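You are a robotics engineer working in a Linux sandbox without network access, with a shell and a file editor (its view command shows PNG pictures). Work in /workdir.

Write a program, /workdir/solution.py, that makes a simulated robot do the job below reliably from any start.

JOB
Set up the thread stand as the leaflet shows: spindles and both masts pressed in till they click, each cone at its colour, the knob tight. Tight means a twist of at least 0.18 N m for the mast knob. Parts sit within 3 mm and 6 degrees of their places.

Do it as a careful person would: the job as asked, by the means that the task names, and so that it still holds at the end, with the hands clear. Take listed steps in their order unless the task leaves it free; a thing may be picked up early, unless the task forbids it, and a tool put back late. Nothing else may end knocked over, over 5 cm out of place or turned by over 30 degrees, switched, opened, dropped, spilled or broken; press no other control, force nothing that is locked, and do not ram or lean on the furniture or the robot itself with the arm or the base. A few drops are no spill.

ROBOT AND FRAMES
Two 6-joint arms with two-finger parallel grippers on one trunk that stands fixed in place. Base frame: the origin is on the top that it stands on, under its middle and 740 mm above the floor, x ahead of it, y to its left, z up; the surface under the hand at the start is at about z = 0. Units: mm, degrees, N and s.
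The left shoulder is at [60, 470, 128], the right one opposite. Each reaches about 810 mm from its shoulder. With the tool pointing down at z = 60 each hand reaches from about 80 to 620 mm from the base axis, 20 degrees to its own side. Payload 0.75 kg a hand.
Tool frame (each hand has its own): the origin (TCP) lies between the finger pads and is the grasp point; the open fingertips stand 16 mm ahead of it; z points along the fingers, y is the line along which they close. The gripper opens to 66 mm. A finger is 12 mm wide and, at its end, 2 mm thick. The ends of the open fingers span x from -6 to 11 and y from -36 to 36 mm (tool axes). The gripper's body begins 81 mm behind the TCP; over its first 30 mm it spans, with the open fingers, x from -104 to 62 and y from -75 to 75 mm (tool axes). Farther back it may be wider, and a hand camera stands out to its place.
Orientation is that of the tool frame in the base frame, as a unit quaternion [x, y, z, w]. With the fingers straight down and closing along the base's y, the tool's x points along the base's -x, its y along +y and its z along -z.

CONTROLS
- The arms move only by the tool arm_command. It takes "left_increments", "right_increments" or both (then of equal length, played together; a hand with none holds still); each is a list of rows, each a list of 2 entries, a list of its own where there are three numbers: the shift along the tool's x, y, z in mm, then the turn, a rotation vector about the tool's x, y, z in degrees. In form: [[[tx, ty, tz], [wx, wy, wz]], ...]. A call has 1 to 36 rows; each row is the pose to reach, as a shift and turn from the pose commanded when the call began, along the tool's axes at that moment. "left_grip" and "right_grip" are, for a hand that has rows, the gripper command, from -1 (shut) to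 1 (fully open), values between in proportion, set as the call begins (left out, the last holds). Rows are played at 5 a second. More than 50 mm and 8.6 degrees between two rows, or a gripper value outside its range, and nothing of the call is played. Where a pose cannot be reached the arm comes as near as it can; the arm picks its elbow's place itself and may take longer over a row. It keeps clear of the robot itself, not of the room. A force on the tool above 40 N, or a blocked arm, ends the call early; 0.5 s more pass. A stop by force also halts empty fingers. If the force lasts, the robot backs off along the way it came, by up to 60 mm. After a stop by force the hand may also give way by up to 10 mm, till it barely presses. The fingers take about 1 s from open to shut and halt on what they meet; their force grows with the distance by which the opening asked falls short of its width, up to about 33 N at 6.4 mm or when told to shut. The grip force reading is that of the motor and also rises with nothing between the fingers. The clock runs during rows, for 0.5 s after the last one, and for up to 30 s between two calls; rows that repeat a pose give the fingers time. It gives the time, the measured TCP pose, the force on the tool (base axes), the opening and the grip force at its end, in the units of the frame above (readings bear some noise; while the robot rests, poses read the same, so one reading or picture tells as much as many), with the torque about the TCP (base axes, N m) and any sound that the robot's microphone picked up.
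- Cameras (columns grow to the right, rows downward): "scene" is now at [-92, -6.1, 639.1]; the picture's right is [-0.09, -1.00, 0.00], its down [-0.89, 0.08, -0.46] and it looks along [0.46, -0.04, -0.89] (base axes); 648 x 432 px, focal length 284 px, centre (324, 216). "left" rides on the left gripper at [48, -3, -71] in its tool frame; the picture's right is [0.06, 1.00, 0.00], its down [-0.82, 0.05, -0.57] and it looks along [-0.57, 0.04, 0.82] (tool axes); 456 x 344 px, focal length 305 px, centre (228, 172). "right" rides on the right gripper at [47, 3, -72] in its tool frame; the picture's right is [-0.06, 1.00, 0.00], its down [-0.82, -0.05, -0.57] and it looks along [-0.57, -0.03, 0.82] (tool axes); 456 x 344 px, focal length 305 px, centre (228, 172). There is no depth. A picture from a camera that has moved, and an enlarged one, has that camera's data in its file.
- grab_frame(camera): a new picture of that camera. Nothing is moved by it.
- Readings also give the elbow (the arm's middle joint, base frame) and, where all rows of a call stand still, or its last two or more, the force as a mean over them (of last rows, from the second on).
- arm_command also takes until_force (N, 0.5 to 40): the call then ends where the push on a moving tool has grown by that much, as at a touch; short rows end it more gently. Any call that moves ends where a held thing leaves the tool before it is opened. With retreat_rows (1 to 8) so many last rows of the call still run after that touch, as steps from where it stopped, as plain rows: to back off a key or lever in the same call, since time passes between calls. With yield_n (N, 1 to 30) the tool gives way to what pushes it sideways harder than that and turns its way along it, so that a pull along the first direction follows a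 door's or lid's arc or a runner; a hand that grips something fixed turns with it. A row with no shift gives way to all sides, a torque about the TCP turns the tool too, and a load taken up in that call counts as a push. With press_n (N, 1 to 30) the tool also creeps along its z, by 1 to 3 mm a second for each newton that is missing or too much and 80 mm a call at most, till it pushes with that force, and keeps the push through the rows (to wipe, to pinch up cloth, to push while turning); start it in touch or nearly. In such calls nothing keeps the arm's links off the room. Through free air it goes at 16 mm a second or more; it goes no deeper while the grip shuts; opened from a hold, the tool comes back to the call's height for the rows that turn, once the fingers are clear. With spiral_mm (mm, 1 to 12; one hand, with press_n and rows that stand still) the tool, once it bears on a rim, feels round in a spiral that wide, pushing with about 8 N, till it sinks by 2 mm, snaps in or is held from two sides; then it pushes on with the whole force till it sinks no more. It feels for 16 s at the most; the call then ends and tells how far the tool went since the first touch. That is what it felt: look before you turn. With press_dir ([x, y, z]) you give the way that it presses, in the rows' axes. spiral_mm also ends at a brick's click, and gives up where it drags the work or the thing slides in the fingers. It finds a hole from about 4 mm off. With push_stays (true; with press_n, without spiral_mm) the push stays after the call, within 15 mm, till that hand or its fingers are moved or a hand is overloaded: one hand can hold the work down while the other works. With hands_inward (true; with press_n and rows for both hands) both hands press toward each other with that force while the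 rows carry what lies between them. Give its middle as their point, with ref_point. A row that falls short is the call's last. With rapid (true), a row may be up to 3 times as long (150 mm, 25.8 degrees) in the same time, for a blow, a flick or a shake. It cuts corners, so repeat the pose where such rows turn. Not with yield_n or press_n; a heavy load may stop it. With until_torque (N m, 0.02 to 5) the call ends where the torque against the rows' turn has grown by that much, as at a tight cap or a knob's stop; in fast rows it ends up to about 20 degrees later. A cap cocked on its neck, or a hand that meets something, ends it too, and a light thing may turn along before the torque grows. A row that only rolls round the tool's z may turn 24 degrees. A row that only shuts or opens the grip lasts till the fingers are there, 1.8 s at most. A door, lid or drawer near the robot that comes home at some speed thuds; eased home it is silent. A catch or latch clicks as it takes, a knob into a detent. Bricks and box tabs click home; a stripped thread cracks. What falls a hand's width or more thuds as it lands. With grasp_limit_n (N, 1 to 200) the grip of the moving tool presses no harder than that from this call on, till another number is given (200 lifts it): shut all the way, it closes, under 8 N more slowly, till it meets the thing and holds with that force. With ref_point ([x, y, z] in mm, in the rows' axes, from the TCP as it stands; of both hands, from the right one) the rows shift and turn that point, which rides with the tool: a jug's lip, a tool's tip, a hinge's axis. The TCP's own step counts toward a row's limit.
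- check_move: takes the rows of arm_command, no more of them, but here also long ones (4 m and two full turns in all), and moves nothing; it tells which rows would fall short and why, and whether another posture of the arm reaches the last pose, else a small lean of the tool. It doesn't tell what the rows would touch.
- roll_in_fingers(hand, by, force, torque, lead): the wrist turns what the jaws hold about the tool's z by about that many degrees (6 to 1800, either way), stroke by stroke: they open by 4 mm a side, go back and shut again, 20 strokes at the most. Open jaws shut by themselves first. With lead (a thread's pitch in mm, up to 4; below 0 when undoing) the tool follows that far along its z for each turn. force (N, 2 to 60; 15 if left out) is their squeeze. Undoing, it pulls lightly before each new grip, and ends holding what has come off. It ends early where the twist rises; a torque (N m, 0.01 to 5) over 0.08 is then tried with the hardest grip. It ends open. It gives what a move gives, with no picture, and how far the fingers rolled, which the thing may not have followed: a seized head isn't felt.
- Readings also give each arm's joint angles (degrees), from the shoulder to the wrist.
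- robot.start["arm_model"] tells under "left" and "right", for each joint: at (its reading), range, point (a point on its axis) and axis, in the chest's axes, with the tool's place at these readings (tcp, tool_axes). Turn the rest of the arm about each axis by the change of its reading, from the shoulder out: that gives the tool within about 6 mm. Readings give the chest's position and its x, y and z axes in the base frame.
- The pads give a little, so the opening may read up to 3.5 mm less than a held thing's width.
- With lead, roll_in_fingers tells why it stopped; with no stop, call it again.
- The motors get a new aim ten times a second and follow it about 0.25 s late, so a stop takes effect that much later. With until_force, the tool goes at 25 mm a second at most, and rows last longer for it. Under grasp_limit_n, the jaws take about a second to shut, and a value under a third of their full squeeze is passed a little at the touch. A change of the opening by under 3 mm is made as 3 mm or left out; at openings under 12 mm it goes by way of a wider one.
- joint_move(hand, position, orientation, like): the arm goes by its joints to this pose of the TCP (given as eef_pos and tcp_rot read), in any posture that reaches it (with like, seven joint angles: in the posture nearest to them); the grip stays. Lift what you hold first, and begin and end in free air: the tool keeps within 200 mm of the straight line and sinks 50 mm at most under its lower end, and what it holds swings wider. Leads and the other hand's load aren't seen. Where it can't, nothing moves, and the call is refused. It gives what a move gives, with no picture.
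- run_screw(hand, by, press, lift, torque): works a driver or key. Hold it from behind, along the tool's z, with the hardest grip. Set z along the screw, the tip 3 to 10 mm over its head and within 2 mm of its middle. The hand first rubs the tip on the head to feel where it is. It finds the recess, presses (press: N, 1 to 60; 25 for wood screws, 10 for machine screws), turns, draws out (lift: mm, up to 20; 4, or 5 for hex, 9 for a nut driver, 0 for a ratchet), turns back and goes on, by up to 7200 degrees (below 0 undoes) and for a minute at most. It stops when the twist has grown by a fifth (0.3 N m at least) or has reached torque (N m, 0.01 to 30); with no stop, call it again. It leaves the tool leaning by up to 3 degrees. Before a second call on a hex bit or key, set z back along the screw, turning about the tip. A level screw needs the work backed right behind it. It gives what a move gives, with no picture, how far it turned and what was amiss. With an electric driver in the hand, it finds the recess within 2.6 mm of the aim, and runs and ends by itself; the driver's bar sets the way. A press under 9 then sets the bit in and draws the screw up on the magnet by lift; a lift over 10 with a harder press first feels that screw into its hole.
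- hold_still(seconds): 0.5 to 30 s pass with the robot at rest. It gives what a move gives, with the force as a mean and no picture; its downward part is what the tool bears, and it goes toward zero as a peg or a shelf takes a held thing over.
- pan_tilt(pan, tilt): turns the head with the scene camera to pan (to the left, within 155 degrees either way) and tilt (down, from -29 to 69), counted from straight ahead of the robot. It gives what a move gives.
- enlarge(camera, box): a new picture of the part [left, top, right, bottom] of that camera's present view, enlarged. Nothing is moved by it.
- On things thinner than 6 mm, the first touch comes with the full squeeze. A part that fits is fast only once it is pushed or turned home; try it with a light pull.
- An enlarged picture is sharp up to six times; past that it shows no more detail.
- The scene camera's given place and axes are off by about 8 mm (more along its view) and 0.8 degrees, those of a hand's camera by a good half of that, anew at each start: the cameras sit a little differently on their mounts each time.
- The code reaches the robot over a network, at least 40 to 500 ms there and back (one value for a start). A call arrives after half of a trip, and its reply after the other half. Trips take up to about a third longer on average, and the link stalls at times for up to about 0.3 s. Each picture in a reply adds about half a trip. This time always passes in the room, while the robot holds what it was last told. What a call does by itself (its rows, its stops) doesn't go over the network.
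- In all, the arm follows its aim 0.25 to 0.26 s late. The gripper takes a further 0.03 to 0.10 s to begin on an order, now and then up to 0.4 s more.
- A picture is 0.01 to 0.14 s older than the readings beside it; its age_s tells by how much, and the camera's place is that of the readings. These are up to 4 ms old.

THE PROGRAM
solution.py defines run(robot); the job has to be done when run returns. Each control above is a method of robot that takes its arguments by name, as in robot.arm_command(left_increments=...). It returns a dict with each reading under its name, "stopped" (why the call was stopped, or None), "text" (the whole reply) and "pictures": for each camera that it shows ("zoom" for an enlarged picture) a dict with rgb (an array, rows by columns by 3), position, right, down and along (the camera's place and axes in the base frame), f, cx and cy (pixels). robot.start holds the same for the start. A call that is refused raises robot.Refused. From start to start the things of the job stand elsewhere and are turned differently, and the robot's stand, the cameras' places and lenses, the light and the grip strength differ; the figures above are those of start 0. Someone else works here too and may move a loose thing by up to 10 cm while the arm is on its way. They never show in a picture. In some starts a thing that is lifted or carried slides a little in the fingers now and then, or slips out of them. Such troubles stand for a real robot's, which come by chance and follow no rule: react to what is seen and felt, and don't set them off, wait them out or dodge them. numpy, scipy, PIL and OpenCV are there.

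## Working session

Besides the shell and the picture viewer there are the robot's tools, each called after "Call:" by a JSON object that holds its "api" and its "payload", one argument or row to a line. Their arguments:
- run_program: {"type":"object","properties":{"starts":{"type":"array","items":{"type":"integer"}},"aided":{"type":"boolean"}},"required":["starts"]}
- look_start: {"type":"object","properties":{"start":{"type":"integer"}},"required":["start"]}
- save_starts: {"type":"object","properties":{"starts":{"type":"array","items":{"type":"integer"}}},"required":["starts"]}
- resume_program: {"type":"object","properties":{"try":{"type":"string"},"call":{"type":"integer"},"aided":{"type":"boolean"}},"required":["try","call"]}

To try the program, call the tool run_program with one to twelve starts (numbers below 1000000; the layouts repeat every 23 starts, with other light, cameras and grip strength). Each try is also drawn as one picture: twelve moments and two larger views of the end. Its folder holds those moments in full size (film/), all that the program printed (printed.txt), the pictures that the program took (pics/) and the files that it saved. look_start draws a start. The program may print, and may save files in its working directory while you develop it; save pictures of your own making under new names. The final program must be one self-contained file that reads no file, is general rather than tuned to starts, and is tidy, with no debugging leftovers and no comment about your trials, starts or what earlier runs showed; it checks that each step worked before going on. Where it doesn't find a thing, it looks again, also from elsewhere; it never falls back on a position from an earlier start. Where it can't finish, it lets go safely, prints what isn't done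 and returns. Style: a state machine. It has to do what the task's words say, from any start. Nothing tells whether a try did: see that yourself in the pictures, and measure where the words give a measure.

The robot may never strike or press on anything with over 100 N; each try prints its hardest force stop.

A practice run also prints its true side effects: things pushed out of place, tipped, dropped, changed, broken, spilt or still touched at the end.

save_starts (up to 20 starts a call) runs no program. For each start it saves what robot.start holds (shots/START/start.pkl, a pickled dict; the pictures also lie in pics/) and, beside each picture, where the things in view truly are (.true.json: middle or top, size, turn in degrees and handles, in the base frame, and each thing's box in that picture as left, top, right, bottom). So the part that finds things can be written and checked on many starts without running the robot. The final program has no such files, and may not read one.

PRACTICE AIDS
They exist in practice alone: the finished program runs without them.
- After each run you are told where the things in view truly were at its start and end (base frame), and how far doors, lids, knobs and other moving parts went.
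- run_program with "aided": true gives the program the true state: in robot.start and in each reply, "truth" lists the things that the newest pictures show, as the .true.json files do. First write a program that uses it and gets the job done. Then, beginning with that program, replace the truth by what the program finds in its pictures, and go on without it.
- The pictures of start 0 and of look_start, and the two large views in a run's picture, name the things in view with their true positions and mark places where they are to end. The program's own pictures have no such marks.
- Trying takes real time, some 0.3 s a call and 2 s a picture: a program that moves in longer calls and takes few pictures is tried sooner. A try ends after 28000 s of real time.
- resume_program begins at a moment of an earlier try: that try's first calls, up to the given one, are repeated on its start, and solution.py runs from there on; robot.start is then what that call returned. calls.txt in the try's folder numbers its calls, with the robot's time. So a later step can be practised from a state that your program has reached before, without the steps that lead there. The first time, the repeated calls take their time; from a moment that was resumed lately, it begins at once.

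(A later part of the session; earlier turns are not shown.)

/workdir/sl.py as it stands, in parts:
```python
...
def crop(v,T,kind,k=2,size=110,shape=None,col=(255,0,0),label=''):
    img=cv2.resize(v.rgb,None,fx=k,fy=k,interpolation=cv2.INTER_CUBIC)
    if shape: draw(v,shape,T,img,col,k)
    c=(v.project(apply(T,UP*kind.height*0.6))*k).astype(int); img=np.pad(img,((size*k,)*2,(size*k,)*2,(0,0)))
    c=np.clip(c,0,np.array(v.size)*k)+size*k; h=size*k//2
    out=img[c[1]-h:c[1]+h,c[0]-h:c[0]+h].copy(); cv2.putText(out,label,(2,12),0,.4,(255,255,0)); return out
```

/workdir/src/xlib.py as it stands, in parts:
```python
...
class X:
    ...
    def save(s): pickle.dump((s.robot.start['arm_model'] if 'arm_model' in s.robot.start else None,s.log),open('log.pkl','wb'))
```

Call:
{"api": "run_program", "payload": {
  "starts": [224,225,226,227,228,229,230,231,232,233,234,235]
}}

```text
start 224: the program ran to its end; ended at 1334 s after 661 calls; force stops 0; side effects: none; picture: runs/077_start224/film.png
truly, at the start (base frame, mm): thread stand base middle [340.0, 28.0, 20.0], turned -88.0 degrees; cone holder middle [84.0, -248.0, 16.0], turned 55.0 degrees; overlock cone middle [404.0, 321.0, 48.0], turned -75.0 degrees; cone holder middle [475.0, -333.0, 16.0], turned -117.0 degrees; overlock cone middle [194.0, 303.0, 48.0], turned 71.0 degrees; cone holder middle [486.0, -10.0, 16.0], turned -83.0 degrees; overlock cone middle [299.0, 293.0, 48.0], turned -79.0 degrees; cone holder middle [219.0, -406.0, 16.0], turned -21.0 degrees; overlock cone middle [386.0, 447.0, 48.0], turned -71.0 degrees; thread guide bar middle [141.0, 89.0, 7.0], turned -74.0 degrees; spindle middle [387.0, -202.0, 59.0], turned -92.0 degrees; spindle middle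 [386.0, -240.0, 59.0], turned -92.0 degrees; spindle middle [385.0, -278.0, 59.0], turned -92.0 degrees; spindle middle [384.0, -316.0, 59.0], turned -92.0 degrees; lower mast middle [383.0, -356.0, 83.0], turned -92.0 degrees; mast extension middle [343.0, -409.0, 58.0], turned -99.0 degrees
truly, at the end (base frame, mm): thread stand base middle [270.0, -124.0, 20.0], turned -91.0 degrees; overlock cone middle [278.0, 21.0, 75.0], turned -121.0 degrees; cone holder middle [271.0, -269.0, 39.0], turned -88.0 degrees; overlock cone middle [275.0, -66.0, 75.0], turned 144.0 degrees; overlock cone middle [271.0, -183.0, 75.0], turned -50.0 degrees; overlock cone middle [272.0, -269.0, 75.0], turned 137.0 degrees; thread guide bar middle [274.0, -124.0, 248.0], turned -92.0 degrees; spindle middle [277.0, 21.0, 56.0], turned -32.0 degrees; lower mast middle [274.0, -124.0, 90.0], turned -91.0 degrees; mast extension middle [274.0, -124.0, 209.0], turned -92.0 degrees; mast knob middle [274.0, -124.0, 264.0], turned 29.0 degrees; spindle block middle [384.0, -281.0, 13.0], turned -91.0 degrees; leaflet middle [613.0, 378.0, 133.0], turned -100.0 degrees
place: the right arm was stopped: stopped in row 10 (right hand): the held thing left the tool; the commanded pose is now the measured one
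The knob is tight, at a twist of 0.33 N m.
The thread stand is set up.

start 225: the program ran to its end; ended at 1324 s after 593 calls; force stops 0; side effects: none; picture: runs/077_start225/film.png
truly, at the start (base frame, mm): thread stand base middle [527.0, 12.0, 20.0], turned 177.0 degrees; cone holder middle [529.0, -198.0, 16.0], turned -85.0 degrees; overlock cone middle [440.0, 313.0, 48.0], turned -169.0 degrees; cone holder middle [164.0, -302.0, 16.0], turned 126.0 degrees; overlock cone middle [293.0, 301.0, 48.0], turned -55.0 degrees; cone holder middle [524.0, -402.0, 16.0], turned 131.0 degrees; overlock cone middle [406.0, 417.0, 48.0], turned 50.0 degrees; cone holder middle [321.0, -410.0, 16.0], turned -106.0 degrees; overlock cone middle [287.0, 481.0, 48.0], turned 96.0 degrees; thread guide bar middle [320.0, -136.0, 7.0], turned -178.0 degrees; spindle middle [390.0, -229.0, 59.0], turned -85.0 degrees; spindle middle [393.0, -266.0, 59.0], turned -85.0 degrees; spindle middle [397.0, -304.0, 59.0], turned -85.0 degrees; spindle middle [400.0, -342.0, 59.0], turned -85.0 degrees; lower mast middle [404.0, -382.0, 83.0], turned -85.0 degrees; mast extension middle [326.0, -337.0, 58.0], turned -63.0 degrees
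truly, at the end (base frame, mm): thread stand base middle [182.0, -57.0, 20.0], turned -139.0 degrees; cone holder middle [229.0, -20.0, 39.0], turned -44.0 degrees; overlock cone middle [294.0, 36.0, 75.0], turned 157.0 degrees; cone holder middle [294.0, 37.0, 39.0], turned -120.0 degrees; overlock cone middle [228.0, -21.0, 75.0], turned -89.0 degrees; overlock cone middle [141.0, -100.0, 75.0], turned -30.0 degrees; overlock cone middle [76.0, -157.0, 75.0], turned -89.0 degrees; thread guide bar middle [185.0, -59.0, 248.0], turned -139.0 degrees; spindle middle [293.0, 37.0, 56.0], turned 11.0 degrees; lower mast middle [184.0, -59.0, 90.0], turned -49.0 degrees; mast extension middle [184.0, -59.0, 209.0], turned -48.0 degrees; mast knob middle [184.0, -59.0, 264.0], turned 69.0 degrees; spindle block middle [395.0, -307.0, 13.0], turned -84.0 degrees; leaflet middle [617.0, 349.0, 133.0], turned -85.0 degrees
The knob is tight, at a twist of 0.36 N m.
The thread stand is set up.

start 226: the program ran to its end; ended at 1175 s after 606 calls; force stops 0; side effects: none; picture: runs/077_start226/film.png
truly, at the start (base frame, mm): thread stand base middle [523.0, 18.0, 20.0], turned 5.0 degrees; cone holder middle [143.0, -228.0, 16.0], turned -28.0 degrees; overlock cone middle [350.0, 232.0, 48.0], turned -101.0 degrees; cone holder middle [532.0, -106.0, 16.0], turned 24.0 degrees; overlock cone middle [240.0, 254.0, 48.0], turned -72.0 degrees; cone holder middle [350.0, -147.0, 16.0], turned 155.0 degrees; overlock cone middle [374.0, 398.0, 48.0], turned 20.0 degrees; cone holder middle [354.0, -362.0, 16.0], turned 91.0 degrees; overlock cone middle [202.0, 466.0, 48.0], turned -111.0 degrees; thread guide bar middle [181.0, 55.0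, 7.0], turned -122.0 degrees; spindle middle [516.0, -189.0, 59.0], turned -79.0 degrees; spindle middle [523.0, -226.0, 59.0], turned -79.0 degrees; spindle middle [531.0, -263.0, 59.0], turned -79.0 degrees; spindle middle [538.0, -300.0, 59.0], turned -79.0 degrees; lower mast middle [546.0, -340.0, 83.0], turned -79.0 degrees; mast extension middle [443.0, -275.0, 58.0], turned -87.0 degrees
truly, at the end (base frame, mm): thread stand base middle [238.0, -96.0, 20.0], turned 17.0 degrees; cone holder middle [295.0, -75.0, 39.0], turned -41.0 degrees; overlock cone middle [99.0, -135.0, 75.0], turned -144.0 degrees; overlock cone middle [180.0, -111.0, 75.0], turned -70.0 degrees; cone holder middle [376.0, -51.0, 39.0], turned 27.0 degrees; overlock cone middle [296.0, -75.0, 75.0], turned -38.0 degrees; overlock cone middle [376.0, -51.0, 75.0], turned 40.0 degrees; thread guide bar middle [237.0, -93.0, 248.0], turned 17.0 degrees; lower mast middle [237.0, -93.0, 90.0], turned 17.0 degrees; mast extension middle [237.0, -93.0, 209.0], turned -73.0 degrees; mast knob middle [237.0, -93.0, 264.0], turned -160.0 degrees; leaflet middle [605.0, 381.0, 133.0], turned -72.0 degrees; spindle block middle [528.0, -267.0, 13.0], turned -78.0 degrees
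The knob is tight, at a twist of 0.35 N m.
The thread stand is set up.

start 227: the program ran to its end; ended at 1133 s after 612 calls; force stops 0; side effects: none; picture: runs/077_start227/film.png
truly, at the start (base frame, mm): thread stand base middle [348.0, 42.0, 20.0], turned -87.0 degrees; cone holder middle [125.0, -71.0, 16.0], turned 176.0 degrees; overlock cone middle [326.0, 345.0, 48.0], turned -165.0 degrees; cone holder middle [103.0, -273.0, 16.0], turned 153.0 degrees; overlock cone middle [97.0, 269.0, 48.0], turned -166.0 degrees; cone holder middle [184.0, -159.0, 16.0], turned 77.0 degrees; overlock cone middle [355.0, 450.0, 48.0], turned 91.0 degrees; cone holder middle [512.0, -84.0, 16.0], turned 157.0 degrees; overlock cone middle [259.0, 480.0, 48.0], turned 4.0 degrees; thread guide bar middle [232.0, 60.0, 7.0], turned -89.0 degrees; spindle middle [398.0, -214.0, 59.0], turned -55.0 degrees; spindle middle [419.0, -245.0, 59.0], turned -55.0 degrees; spindle middle [441.0, -277.0, 59.0], turned -55.0 degrees; spindle middle [463.0, -308.0, 59.0], turned -55.0 degrees; lower mast middle [486.0, -341.0, 83.0], turned -55.0 degrees; mast extension middle [268.0, -294.0, 58.0], turned -87.0 degrees
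truly, at the end (base frame, mm): thread stand base middle [227.0, -58.0, 20.0], turned -84.0 degrees; overlock cone middle [214.0, 85.0, 75.0], turned 156.0 degrees; overlock cone middle [224.0, 1.0, 75.0], turned -134.0 degrees; overlock cone middle [237.0, -119.0, 75.0], turned -24.0 degrees; overlock cone middle [247.0, -203.0, 75.0], turned -136.0 degrees; thread guide bar middle [230.0, -58.0, 248.0], turned -81.0 degrees; spindle middle [214.0, 86.0, 56.0], turned -99.0 degrees; lower mast middle [230.0, -58.0, 90.0], turned 6.0 degrees; mast extension middle [230.0, -58.0, 209.0], turned -84.0 degrees; mast knob middle [230.0, -58.0, 264.0], turned -151.0 degrees; spindle block middle [441.0, -279.0, 13.0], turned -55.0 degrees; leaflet middle [621.0, 340.0, 133.0], turned -75.0 degrees
pick: the cone holder is not where it was
tighten: the fingers did not get hold of the knob
The knob is tight, at a twist of 0.33 N m.
The thread stand is set up.

start 228: the program ran to its end; ended at 1127 s after 592 calls; force stops 0; side effects: none; picture: runs/077_start228/film.png
truly, at the start (base frame, mm): thread stand base middle [337.0, 19.0, 20.0], turned -95.0 degrees; cone holder middle [541.0, -21.0, 16.0], turned 67.0 degrees; overlock cone middle [413.0, 276.0, 48.0], turned 179.0 degrees; cone holder middle [101.0, -99.0, 16.0], turned -73.0 degrees; overlock cone middle [327.0, 301.0, 48.0], turned 72.0 degrees; cone holder middle [463.0, 29.0, 16.0], turned 75.0 degrees; overlock cone middle [403.0, 487.0, 48.0], turned 56.0 degrees; cone holder middle [366.0, -344.0, 16.0], turned -54.0 degrees; overlock cone middle [266.0, 491.0, 48.0], turned 101.0 degrees; thread guide bar middle [227.0, 33.0, 7.0], turned -90.0 degrees; spindle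 middle [584.0, -137.0, 59.0], turned -122.0 degrees; spindle middle [563.0, -169.0, 59.0], turned -122.0 degrees; spindle middle [543.0, -201.0, 59.0], turned -122.0 degrees; spindle middle [523.0, -234.0, 59.0], turned -122.0 degrees; lower mast middle [502.0, -268.0, 83.0], turned -122.0 degrees; mast extension middle [426.0, -248.0, 58.0], turned -62.0 degrees
truly, at the end (base frame, mm): thread stand base middle [302.0, -114.0, 20.0], turned -95.0 degrees; cone holder middle [292.0, -259.0, 39.0], turned 1.0 degrees; overlock cone middle [319.0, 32.0, 75.0], turned 135.0 degrees; cone holder middle [319.0, 31.0, 39.0], turned -51.0 degrees; overlock cone middle [312.0, -56.0, 75.0], turned 38.0 degrees; overlock cone middle [301.0, -175.0, 75.0], turned -39.0 degrees; cone holder middle [300.0, -174.0, 39.0], turned -77.0 degrees; overlock cone middle [293.0, -259.0, 75.0], turned -23.0 degrees; thread guide bar middle [306.0, -114.0, 248.0], turned -95.0 degrees; lower mast middle [305.0, -114.0, 90.0], turned -95.0 degrees; mast extension middle [305.0, -114.0, 209.0], turned -5.0 degrees; mast knob middle [305.0, -114.0, 264.0], turned 8.0 degrees; leaflet middle [629.0, 367.0, 133.0], turned -77.0 degrees; spindle block middle [542.0, -204.0, 13.0], turned -122.0 degrees
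pick: the cone holder is not where it was
pick: the fingers did not get hold of the guide bar
The knob is tight, at a twist of 0.34 N m.
The thread stand is set up.

start 229: the program ran to its end; ended at 1067 s after 566 calls; force stops 0; side effects: none; picture: runs/077_start229/film.png
truly, at the start (base frame, mm): thread stand base middle [357.0, 36.0, 20.0], turned -96.0 degrees; cone holder middle [481.0, -36.0, 16.0], turned -12.0 degrees; overlock cone middle [433.0, 313.0, 48.0], turned -38.0 degrees; cone holder middle [161.0, -330.0, 16.0], turned -1.0 degrees; overlock cone middle [168.0, 290.0, 48.0], turned 119.0 degrees; cone holder middle [161.0, -179.0, 16.0], turned 166.0 degrees; overlock cone middle [328.0, 300.0, 48.0], turned 93.0 degrees; cone holder middle [504.0, -339.0, 16.0], turned -119.0 degrees; overlock cone middle [187.0, 408.0, 48.0], turned 140.0 degrees; thread guide bar middle [228.0, 73.0, 7.0], turned -100.0 degrees; spindle middle [382.0, -229.0, 59.0], turned -84.0 degrees; spindle middle [386.0, -267.0, 59.0], turned -84.0 degrees; spindle middle [390.0, -305.0, 59.0], turned -84.0 degrees; spindle middle [395.0, -343.0, 59.0], turned -84.0 degrees; lower mast middle [399.0, -382.0, 83.0], turned -84.0 degrees; mast extension middle [248.0, -232.0, 58.0], turned -116.0 degrees
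truly, at the end (base frame, mm): thread stand base middle [281.0, -132.0, 20.0], turned -110.0 degrees; cone holder middle [305.0, -78.0, 39.0], turned -60.0 degrees; overlock cone middle [334.0, 3.0, 75.0], turned -73.0 degrees; cone holder middle [265.0, -191.0, 39.0], turned -140.0 degrees; overlock cone middle [306.0, -78.0, 75.0], turned -170.0 degrees; overlock cone middle [264.0, -191.0, 75.0], turned 0.0 degrees; overlock cone middle [236.0, -270.0, 75.0], turned 135.0 degrees; thread guide bar middle [285.0, -133.0, 248.0], turned -110.0 degrees; lower mast middle [285.0, -134.0, 90.0], turned -20.0 degrees; mast extension middle [285.0, -134.0, 209.0], turned -109.0 degrees; mast knob middle [285.0, -134.0, 264.0], turned 128.0 degrees; spindle block middle [387.0, -309.0, 13.0], turned -83.0 degrees; leaflet middle [638.0, 233.0, 133.0], turned -79.0 degrees
The knob is tight, at a twist of 0.35 N m.
The thread stand is set up.

start 230: the program ran to its end; ended at 1204 s after 551 calls; force stops 0; side effects: none; picture: runs/077_start230/film.png
truly, at the start (base frame, mm): thread stand base middle [294.0, -5.0, 20.0], turned -90.0 degrees; cone holder middle [444.0, -402.0, 16.0], turned 111.0 degrees; overlock cone middle [271.0, 283.0, 48.0], turned -175.0 degrees; cone holder middle [156.0, -182.0, 16.0], turned -148.0 degrees; overlock cone middle [40.0, 164.0, 48.0], turned -158.0 degrees; cone holder middle [509.0, -138.0, 16.0], turned 128.0 degrees; overlock cone middle [347.0, 401.0, 48.0], turned -19.0 degrees; cone holder middle [261.0, -520.0, 16.0], turned 113.0 degrees; overlock cone middle [163.0, 339.0, 48.0], turned -9.0 degrees; thread guide bar middle [175.0, 41.0, 7.0], turned 85.0 degrees; spindle middle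 [370.0, -265.0, 59.0], turned -100.0 degrees; spindle middle [363.0, -302.0, 59.0], turned -100.0 degrees; spindle middle [356.0, -340.0, 59.0], turned -100.0 degrees; spindle middle [349.0, -377.0, 59.0], turned -100.0 degrees; lower mast middle [342.0, -416.0, 83.0], turned -100.0 degrees; mast extension middle [240.0, -306.0, 58.0], turned -77.0 degrees
truly, at the end (base frame, mm): thread stand base middle [263.0, -78.0, 20.0], turned -99.0 degrees; overlock cone middle [291.0, 64.0, 75.0], turned 177.0 degrees; overlock cone middle [275.0, -19.0, 75.0], turned -48.0 degrees; overlock cone middle [258.0, -138.0, 75.0], turned -148.0 degrees; overlock cone middle [242.0, -220.0, 75.0], turned -4.0 degrees; thread guide bar middle [266.0, -79.0, 248.0], turned 81.0 degrees; spindle middle [290.0, 64.0, 56.0], turned -115.0 degrees; lower mast middle [266.0, -79.0, 90.0], turned -9.0 degrees; mast extension middle [266.0, -79.0, 209.0], turned -99.0 degrees; mast knob middle [266.0, -79.0, 264.0], turned -35.0 degrees; spindle block middle [356.0, -342.0, 13.0], turned -100.0 degrees; leaflet middle [576.0, 204.0, 133.0], turned -80.0 degrees
pick: the orange cone is not where it was
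The knob is tight, at a twist of 0.34 N m.
The thread stand is set up.

start 231: the program ran to its end; ended at 1117 s after 584 calls; force stops 0; side effects: none; picture: runs/077_start231/film.png
truly, at the start (base frame, mm): thread stand base middle [430.0, 27.0, 20.0], turned -5.0 degrees; cone holder middle [549.0, -408.0, 16.0], turned 143.0 degrees; overlock cone middle [242.0, 154.0, 48.0], turned 76.0 degrees; cone holder middle [180.0, -302.0, 16.0], turned 70.0 degrees; overlock cone middle [118.0, 193.0, 48.0], turned 169.0 degrees; cone holder middle [322.0, -496.0, 16.0], turned 118.0 degrees; overlock cone middle [389.0, 362.0, 48.0], turned -151.0 degrees; cone holder middle [506.0, -292.0, 16.0], turned 53.0 degrees; overlock cone middle [239.0, 420.0, 48.0], turned 155.0 degrees; thread guide bar middle [293.0, -71.0, 7.0], turned 178.0 degrees; spindle middle [389.0, -192.0, 59.0], turned -89.0 degrees; spindle middle [390.0, -230.0, 59.0], turned -89.0 degrees; spindle middle [390.0, -268.0, 59.0], turned -89.0 degrees; spindle middle [391.0, -306.0, 59.0], turned -89.0 degrees; lower mast middle [392.0, -346.0, 83.0], turned -89.0 degrees; mast extension middle [311.0, -284.0, 58.0], turned -72.0 degrees
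truly, at the end (base frame, mm): thread stand base middle [233.0, -92.0, 20.0], turned 19.0 degrees; overlock cone middle [96.0, -136.0, 75.0], turned 21.0 degrees; cone holder middle [368.0, -43.0, 39.0], turned 76.0 degrees; overlock cone middle [174.0, -109.0, 75.0], turned -156.0 degrees; overlock cone middle [287.0, -69.0, 75.0], turned 168.0 degrees; overlock cone middle [368.0, -43.0, 75.0], turned -156.0 degrees; thread guide bar middle [231.0, -89.0, 248.0], turned -161.0 degrees; lower mast middle [231.0, -89.0, 90.0], turned -71.0 degrees; mast extension middle [231.0, -89.0, 209.0], turned -71.0 degrees; mast knob middle [231.0, -89.0, 264.0], turned -57.0 degrees; spindle block middle [390.0, -271.0, 13.0], turned -89.0 degrees; leaflet middle [606.0, 346.0, 133.0], turned -99.0 degrees
haul: the left arm was stopped: stopped in row 4 (left hand): the held thing left the tool; the commanded pose is now the measured one
The knob is tight, at a twist of 0.33 N m.
The thread stand is set up.

start 232: the program ran to its end; ended at 1064 s after 583 calls; force stops 0; side effects: none; picture: runs/077_start232/film.png
truly, at the start (base frame, mm): thread stand base middle [343.0, 31.0, 20.0], turned -91.0 degrees; cone holder middle [392.0, -355.0, 16.0], turned -105.0 degrees; overlock cone middle [385.0, 315.0, 48.0], turned -83.0 degrees; cone holder middle [458.0, -460.0, 16.0], turned 153.0 degrees; overlock cone middle [291.0, 288.0, 48.0], turned -74.0 degrees; cone holder middle [484.0, 6.0, 16.0], turned -91.0 degrees; overlock cone middle [387.0, 406.0, 48.0], turned 93.0 degrees; cone holder middle [240.0, -169.0, 16.0], turned 98.0 degrees; overlock cone middle [297.0, 487.0, 48.0], turned 175.0 degrees; thread guide bar middle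 [170.0, 85.0, 7.0], turned -59.0 degrees; spindle middle [480.0, -203.0, 59.0], turned -78.0 degrees; spindle middle [488.0, -240.0, 59.0], turned -78.0 degrees; spindle middle [495.0, -277.0, 59.0], turned -78.0 degrees; spindle middle [503.0, -314.0, 59.0], turned -78.0 degrees; lower mast middle [511.0, -354.0, 83.0], turned -78.0 degrees; mast extension middle [309.0, -390.0, 58.0], turned -106.0 degrees
truly, at the end (base frame, mm): thread stand base middle [328.0, -124.0, 20.0], turned -80.0 degrees; cone holder middle [342.0, -182.0, 39.0], turned -139.0 degrees; overlock cone middle [304.0, 20.0, 75.0], turned -118.0 degrees; cone holder middle [358.0, -265.0, 39.0], turned -167.0 degrees; overlock cone middle [322.0, -64.0, 75.0], turned -94.0 degrees; cone holder middle [321.0, -64.0, 39.0], turned -125.0 degrees; overlock cone middle [343.0, -183.0, 75.0], turned 90.0 degrees; overlock cone middle [358.0, -266.0, 75.0], turned 36.0 degrees; thread guide bar middle [331.0, -123.0, 248.0], turned -80.0 degrees; lower mast middle [331.0, -123.0, 90.0], turned -80.0 degrees; mast extension middle [331.0, -123.0, 209.0], turned -79.0 degrees; mast knob middle [331.0, -123.0, 264.0], turned -99.0 degrees; leaflet middle [591.0, 269.0, 133.0], turned -96.0 degrees; spindle block middle [495.0, -279.0, 13.0], turned -78.0 degrees
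The knob is tight, at a twist of 0.33 N m.
The thread stand is set up.

start 233: the program ran to its end; ended at 1123 s after 568 calls; force stops 0; side effects: none; picture: runs/077_start233/film.png
truly, at the start (base frame, mm): thread stand base middle [294.0, -5.0, 20.0], turned -90.0 degrees; cone holder middle [502.0, -167.0, 16.0], turned -117.0 degrees; overlock cone middle [341.0, 274.0, 48.0], turned -106.0 degrees; cone holder middle [11.0, -195.0, 16.0], turned 80.0 degrees; overlock cone middle [98.0, 224.0, 48.0], turned 128.0 degrees; cone holder middle [262.0, -267.0, 16.0], turned 111.0 degrees; overlock cone middle [302.0, 418.0, 48.0], turned -13.0 degrees; cone holder middle [274.0, -519.0, 16.0], turned -41.0 degrees; overlock cone middle [65.0, 329.0, 48.0], turned -64.0 degrees; thread guide bar middle [107.0, 0.0, 7.0], turned 97.0 degrees; spindle middle [361.0, -294.0, 59.0], turned -70.0 degrees; spindle middle [374.0, -329.0, 59.0], turned -70.0 degrees; spindle middle [387.0, -365.0, 59.0], turned -70.0 degrees; spindle middle [400.0, -401.0, 59.0], turned -70.0 degrees; lower mast middle [414.0, -438.0, 83.0], turned -70.0 degrees; mast extension middle [303.0, -424.0, 58.0], turned -121.0 degrees
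truly, at the end (base frame, mm): thread stand base middle [234.0, -89.0, 20.0], turned -70.0 degrees; overlock cone middle [188.0, 47.0, 75.0], turned -145.0 degrees; overlock cone middle [218.0, -33.0, 75.0], turned 57.0 degrees; overlock cone middle [257.0, -146.0, 75.0], turned -159.0 degrees; cone holder middle [287.0, -224.0, 39.0], turned 10.0 degrees; overlock cone middle [287.0, -223.0, 75.0], turned -43.0 degrees; thread guide bar middle [238.0, -88.0, 248.0], turned 110.0 degrees; spindle middle [188.0, 49.0, 56.0], turned -26.0 degrees; lower mast middle [238.0, -88.0, 90.0], turned 20.0 degrees; mast extension middle [238.0, -88.0, 209.0], turned -70.0 degrees; mast knob middle [238.0, -88.0, 264.0], turned 166.0 degrees; spindle block middle [385.0, -368.0, 13.0], turned -69.0 degrees; leaflet middle [585.0, 222.0, 133.0], turned -78.0 degrees
The knob is tight, at a twist of 0.36 N m.
The thread stand is set up.

start 234: the program ran to its end; ended at 1163 s after 633 calls; force stops 0; side effects: none; picture: runs/077_start234/film.png
truly, at the start (base frame, mm): thread stand base middle [367.0, 70.0, 20.0], turned 93.0 degrees; cone holder middle [82.0, -250.0, 16.0], turned -122.0 degrees; overlock cone middle [318.0, 311.0, 48.0], turned -11.0 degrees; cone holder middle [138.0, -54.0, 16.0], turned -88.0 degrees; overlock cone middle [171.0, 254.0, 48.0], turned 131.0 degrees; cone holder middle [488.0, -454.0, 16.0], turned 68.0 degrees; overlock cone middle [356.0, 428.0, 48.0], turned 18.0 degrees; cone holder middle [541.0, -251.0, 16.0], turned 62.0 degrees; overlock cone middle [203.0, 371.0, 48.0], turned 53.0 degrees; thread guide bar middle [237.0, -10.0, 7.0], turned -89.0 degrees; spindle middle [306.0, -164.0,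 59.0], turned -59.0 degrees; spindle middle [326.0, -197.0, 59.0], turned -59.0 degrees; spindle middle [346.0, -229.0, 59.0], turned -59.0 degrees; spindle middle [365.0, -262.0, 59.0], turned -59.0 degrees; lower mast middle [386.0, -296.0, 83.0], turned -59.0 degrees; mast extension middle [243.0, -232.0, 58.0], turned -53.0 degrees
truly, at the end (base frame, mm): thread stand base middle [188.0, -44.0, 20.0], turned 53.0 degrees; overlock cone middle [97.0, -157.0, 75.0], turned -64.0 degrees; cone holder middle [273.0, 74.0, 39.0], turned -66.0 degrees; overlock cone middle [150.0, -89.0, 75.0], turned 169.0 degrees; overlock cone middle [223.0, 6.0, 75.0], turned -19.0 degrees; overlock cone middle [274.0, 74.0, 75.0], turned 91.0 degrees; thread guide bar middle [185.0, -42.0, 248.0], turned -127.0 degrees; spindle middle [273.0, 74.0, 56.0], turned -113.0 degrees; lower mast middle [186.0, -42.0, 90.0], turned -37.0 degrees; mast extension middle [186.0, -42.0, 209.0], turned -37.0 degrees; mast knob middle [186.0, -42.0, 264.0], turned -153.0 degrees; spindle block middle [344.0, -233.0, 13.0], turned -58.0 degrees; leaflet middle [570.0, 224.0, 133.0], turned -86.0 degrees
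pick: the orange cone is not where it was
place: the left arm was stopped: stopped in row 6 (left hand): the held thing left the tool; the commanded pose is now the measured one
The knob is tight, at a twist of 0.33 N m.
The thread stand is set up.

start 235: the program ran to its end; ended at 1197 s after 573 calls; force stops 0; side effects: none; picture: runs/077_start235/film.png
truly, at the start (base frame, mm): thread stand base middle [373.0, 34.0, 20.0], turned -96.0 degrees; cone holder middle [158.0, -109.0, 16.0], turned 161.0 degrees; overlock cone middle [414.0, 300.0, 48.0], turned 146.0 degrees; cone holder middle [186.0, -306.0, 16.0], turned -32.0 degrees; overlock cone middle [203.0, 277.0, 48.0], turned 85.0 degrees; cone holder middle [579.0, -158.0, 16.0], turned -119.0 degrees; overlock cone middle [353.0, 442.0, 48.0], turned 8.0 degrees; cone holder middle [161.0, -202.0, 16.0], turned 148.0 degrees; overlock cone middle [184.0, 375.0, 48.0], turned -147.0 degrees; thread guide bar middle [156.0, 81.0, 7.0], turned -122.0 degrees; spindle middle [393.0, -229.0, 59.0], turned -87.0 degrees; spindle middle [395.0, -267.0, 59.0], turned -87.0 degrees; spindle middle [397.0, -305.0, 59.0], turned -87.0 degrees; spindle middle [399.0, -343.0, 59.0], turned -87.0 degrees; lower mast middle [401.0, -383.0, 83.0], turned -87.0 degrees; mast extension middle [334.0, -301.0, 58.0], turned -53.0 degrees
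truly, at the end (base frame, mm): thread stand base middle [286.0, -101.0, 20.0], turned -104.0 degrees; overlock cone middle [324.0, 38.0, 75.0], turned 119.0 degrees; cone holder middle [275.0, -161.0, 39.0], turned -165.0 degrees; overlock cone middle [303.0, -44.0, 75.0], turned 147.0 degrees; overlock cone middle [274.0, -162.0, 75.0], turned -125.0 degrees; overlock cone middle [255.0, -241.0, 75.0], turned -131.0 degrees; thread guide bar middle [289.0, -102.0, 248.0], turned -104.0 degrees; spindle middle [324.0, 39.0, 56.0], turned -108.0 degrees; lower mast middle [289.0, -102.0, 90.0], turned -14.0 degrees; mast extension middle [289.0, -102.0, 209.0], turned -14.0 degrees; mast knob middle [289.0, -102.0, 264.0], turned -12.0 degrees; spindle block middle [395.0, -308.0, 13.0], turned -87.0 degrees; leaflet middle [596.0, 290.0, 133.0], turned -96.0 degrees
The knob is tight, at a twist of 0.37 N m.
The thread stand is set up.
```

```bash
cd /workdir && ls runs/077_start224 runs/077_start224/film && cat mont.py && python3 mont.py view/m.png 4 0.75 runs/077_start2{24,25,26,27,28,29,30,31,32,33,34,35}/film/11_*.png; cmp solution.py final_077.py && echo same
```

```text
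runs/077_start224:
calls.txt
film
film.png
pics
printed.txt
solution.py

runs/077_start224/film:
00_0s.png
01_42s.png
02_87s.png
03_141s.png
04_208s.png
05_294s.png
06_465s.png
07_642s.png
08_847s.png
09_996s.png
10_1162s.png
11_1334s.png
import sys
from PIL import Image
# usage: mont.py out cols scale files...
out,cols,sc=sys.argv[1],int(sys.argv[2]),float(sys.argv[3]); fs=sys.argv[4:]
ims=[Image.open(f).convert('RGB') for f in fs]
ims=[i.resize((int(i.width*sc),int(i.height*sc)),Image.LANCZOS) for i in ims]
w=max(i.width for i in ims);h=max(i.height for i in ims)
M=Image.new('RGB',(w*cols,h*((len(ims)+cols-1)//cols)))
for k,i in enumerate(ims): M.paste(i,((k%cols)*w,(k//cols)*h))
M.save(out)
same
```

View /workdir/view/m.png

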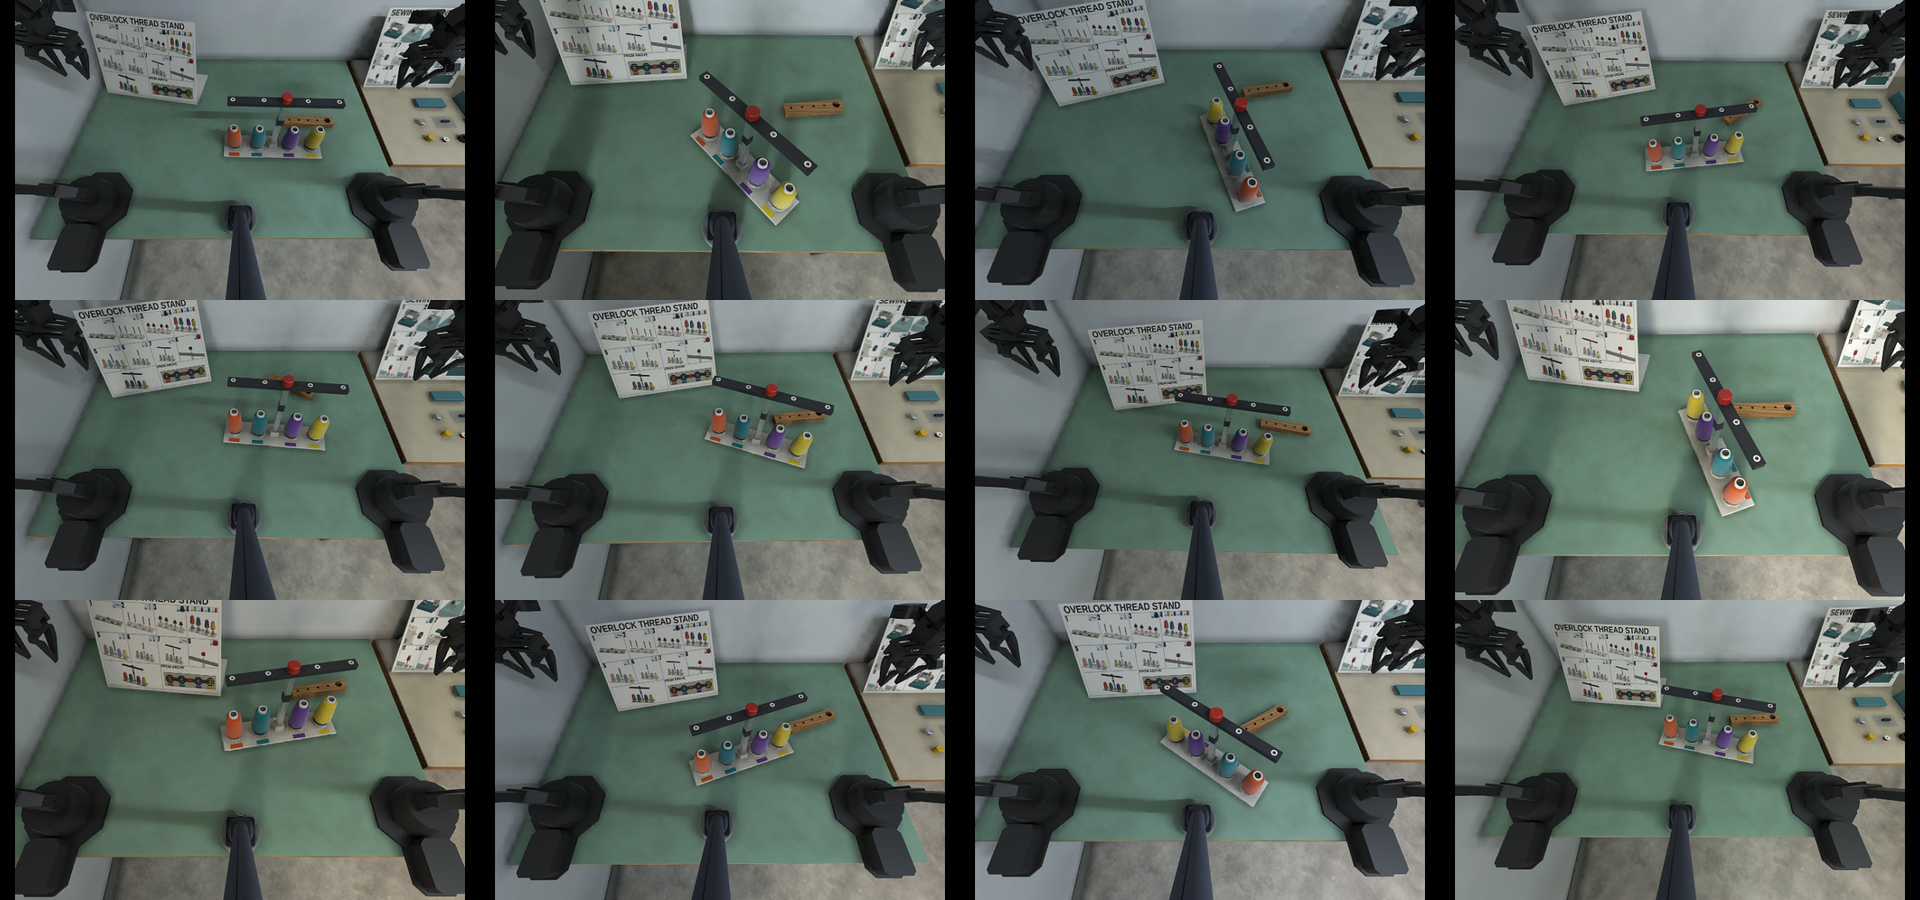

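```bash
cd /workdir && for s in 224 225 226 227 228 229 230 231 232 233 234 235; do echo "== $s: thud $(grep -ci thud runs/077_start$s/calls.txt) click $(grep -ci click runs/077_start$s/calls.txt) crack $(grep -ci crack runs/077_start$s/calls.txt) left $(grep -c 'left the tool' runs/077_start$s/calls.txt)"; done; head -c 900 runs/077_start224/calls.txt; echo; grep -n -iE "left the tool|thud" runs/077_start2*/calls.txt | cut -c1-330
python3 - <<'E'
from PIL import Image
ims=[]
for s,box in ((226,(240,60,440,300)),(231,(280,50,480,300)),(234,(240,90,460,290))):
    import glob
    im=Image.open(glob.glob(f'runs/077_start{s}/film/11_*.png')[0]).convert('RGB'); print(im.size)
    ims.append(im.crop(box).resize(((box[2]-box[0])*3,(box[3]-box[1])*3),Image.LANCZOS))
M=Image.new('RGB',(sum(i.width for i in ims),max(i.height for i in ims)));x=0
for i in ims: M.paste(i,(x,0));x+=i.width
M.save('view/z.png')
E
```

```text
== 224: thud 0 click 0 crack 0 left 0
== 225: thud 0 click 0 crack 0 left 0
== 226: thud 0 click 0 crack 0 left 0
== 227: thud 0 click 0 crack 0 left 0
== 228: thud 0 click 0 crack 0 left 0
== 229: thud 0 click 0 crack 0 left 0
== 230: thud 0 click 0 crack 0 left 0
== 231: thud 0 click 0 crack 0 left 0
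== 232: thud 0 click 0 crack 0 left 0
== 233: thud 0 click 0 crack 0 left 0
== 234: thud 0 click 0 crack 0 left 0
== 235: thud 0 click 0 crack 0 left 0
1 1.3 s pan_tilt
2 4.9 s arm_command
3 7.3 s arm_command
4 7.5 s enlarge
5 7.8 s enlarge
6 8.1 s enlarge
7 8.4 s enlarge
8 8.8 s enlarge
9 9.1 s enlarge
10 16.1 s arm_command
11 16.3 s grab_frame
12 22.7 s arm_command
13 22.9 s grab_frame
14 26.9 s arm_command
15 27.1 s grab_frame
16 29.3 s arm_command
17 29.5 s grab_frame
18 35.3 s arm_command
19 35.5 s grab_frame
20 38.3 s arm_command
21 38.5 s grab_frame
22 42.4 s arm_command
23 42.6 s grab_frame
24 47.6 s arm_command
25 51.9 s arm_command
26 56.5 s arm_command
27 56.7 s grab_frame
28 61.5 s arm_command
29 61.7 s grab_frame
30 66.1 s arm_command
31 66.4 s grab_frame
32 69.8 s arm_command
33 70.0 s grab_frame
34 72.6 s arm_command
35 72.8 s grab_frame
36 76.1 s arm_command
37 76.3 s grab_frame
38 80.0 s arm_command
39 80.2 s grab_frame
40 87.4 s arm_command
41 87.6 s enlarge
42 87.9 s enlarge
43 88.2 s enlarge
44 88.5 s enlarge
45 88.9
(640, 400)
(640, 400)
(640, 400)
```

View /workdir/view/z.png

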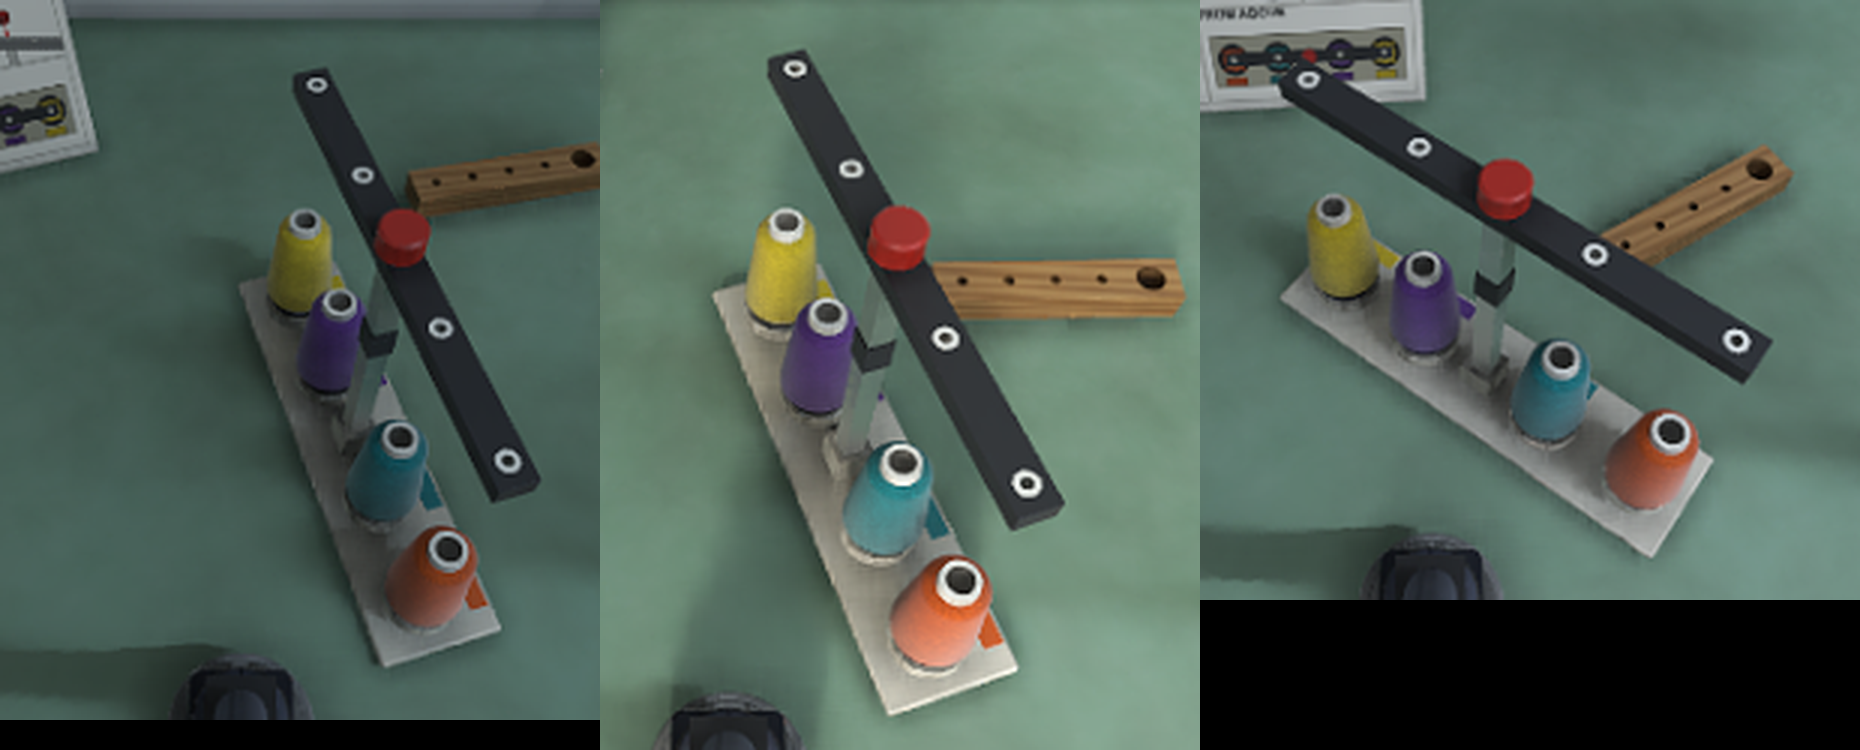

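```bash
cd /workdir && for s in 224 234; do cat runs/077_start$s/printed.txt; ls runs/077_start$s/pics | grep png | wc -l;  ls runs/077_start$s/pics | grep scene.png | tr '\n' ' '; echo; done; python3 mont.py view/m.png 6 0.5 runs/077_start224/film/*.png runs/077_start234/film/*.png
```

```text
place: the right arm was stopped: stopped in row 10 (right hand): the held thing left the tool; the commanded pose is now the measured one
The knob is tight, at a twist of 0.33 N m.
The thread stand is set up.
163
000_scene.png 
pick: the orange cone is not where it was
place: the left arm was stopped: stopped in row 6 (left hand): the held thing left the tool; the commanded pose is now the measured one
The knob is tight, at a twist of 0.33 N m.
The thread stand is set up.
131
000_scene.png 
```

View /workdir/view/m.png

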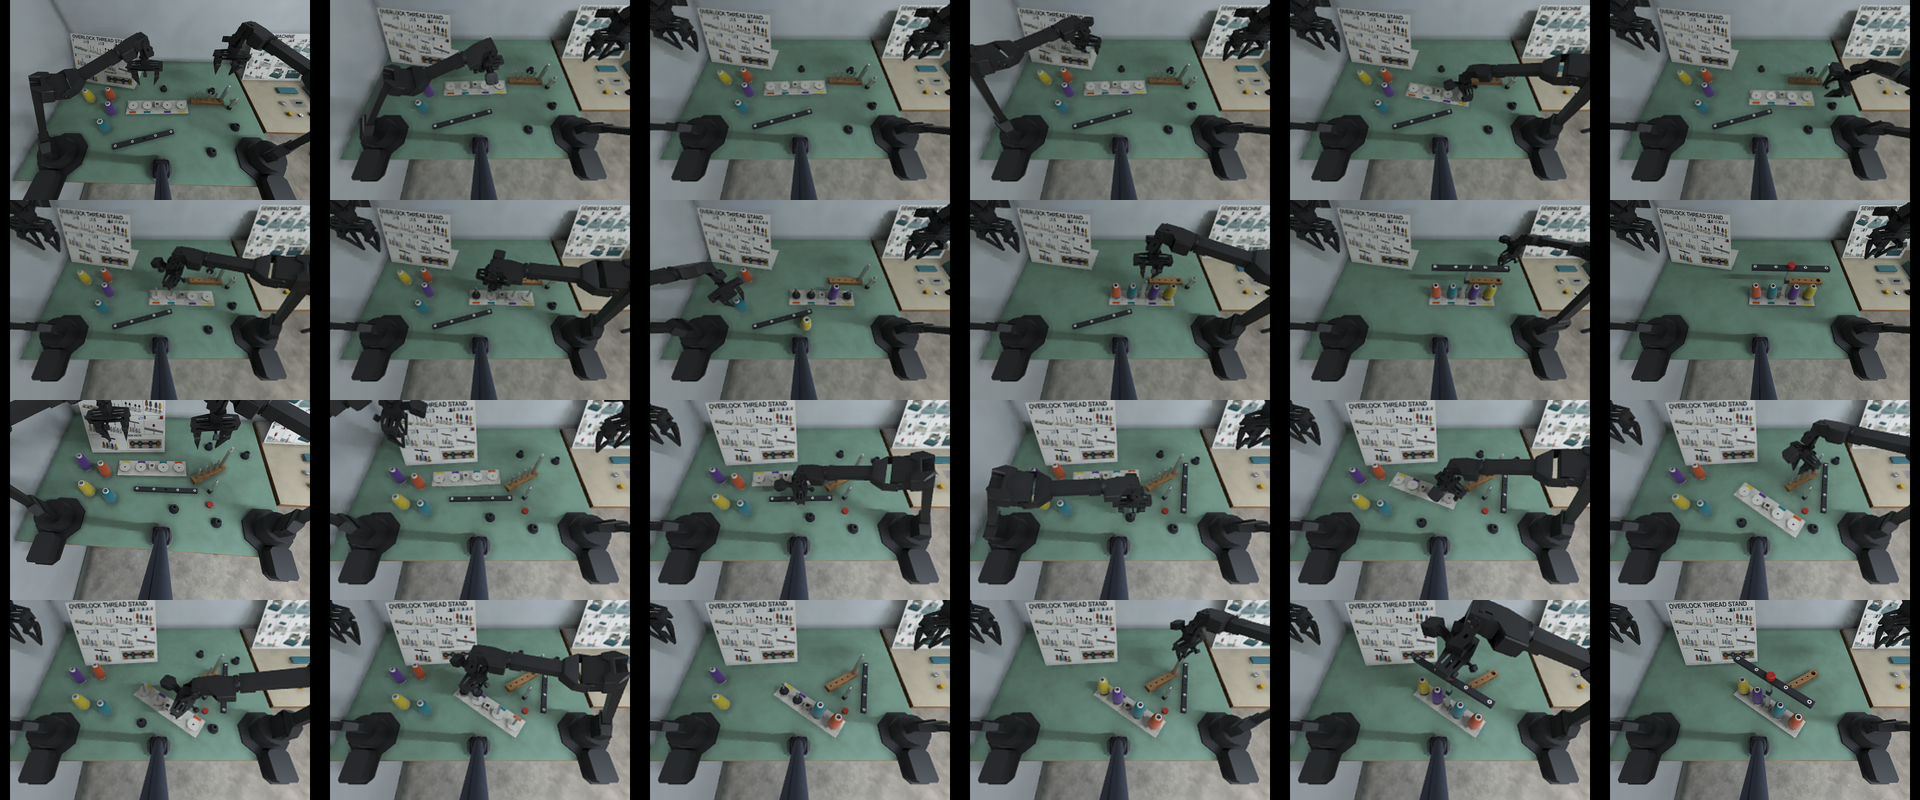

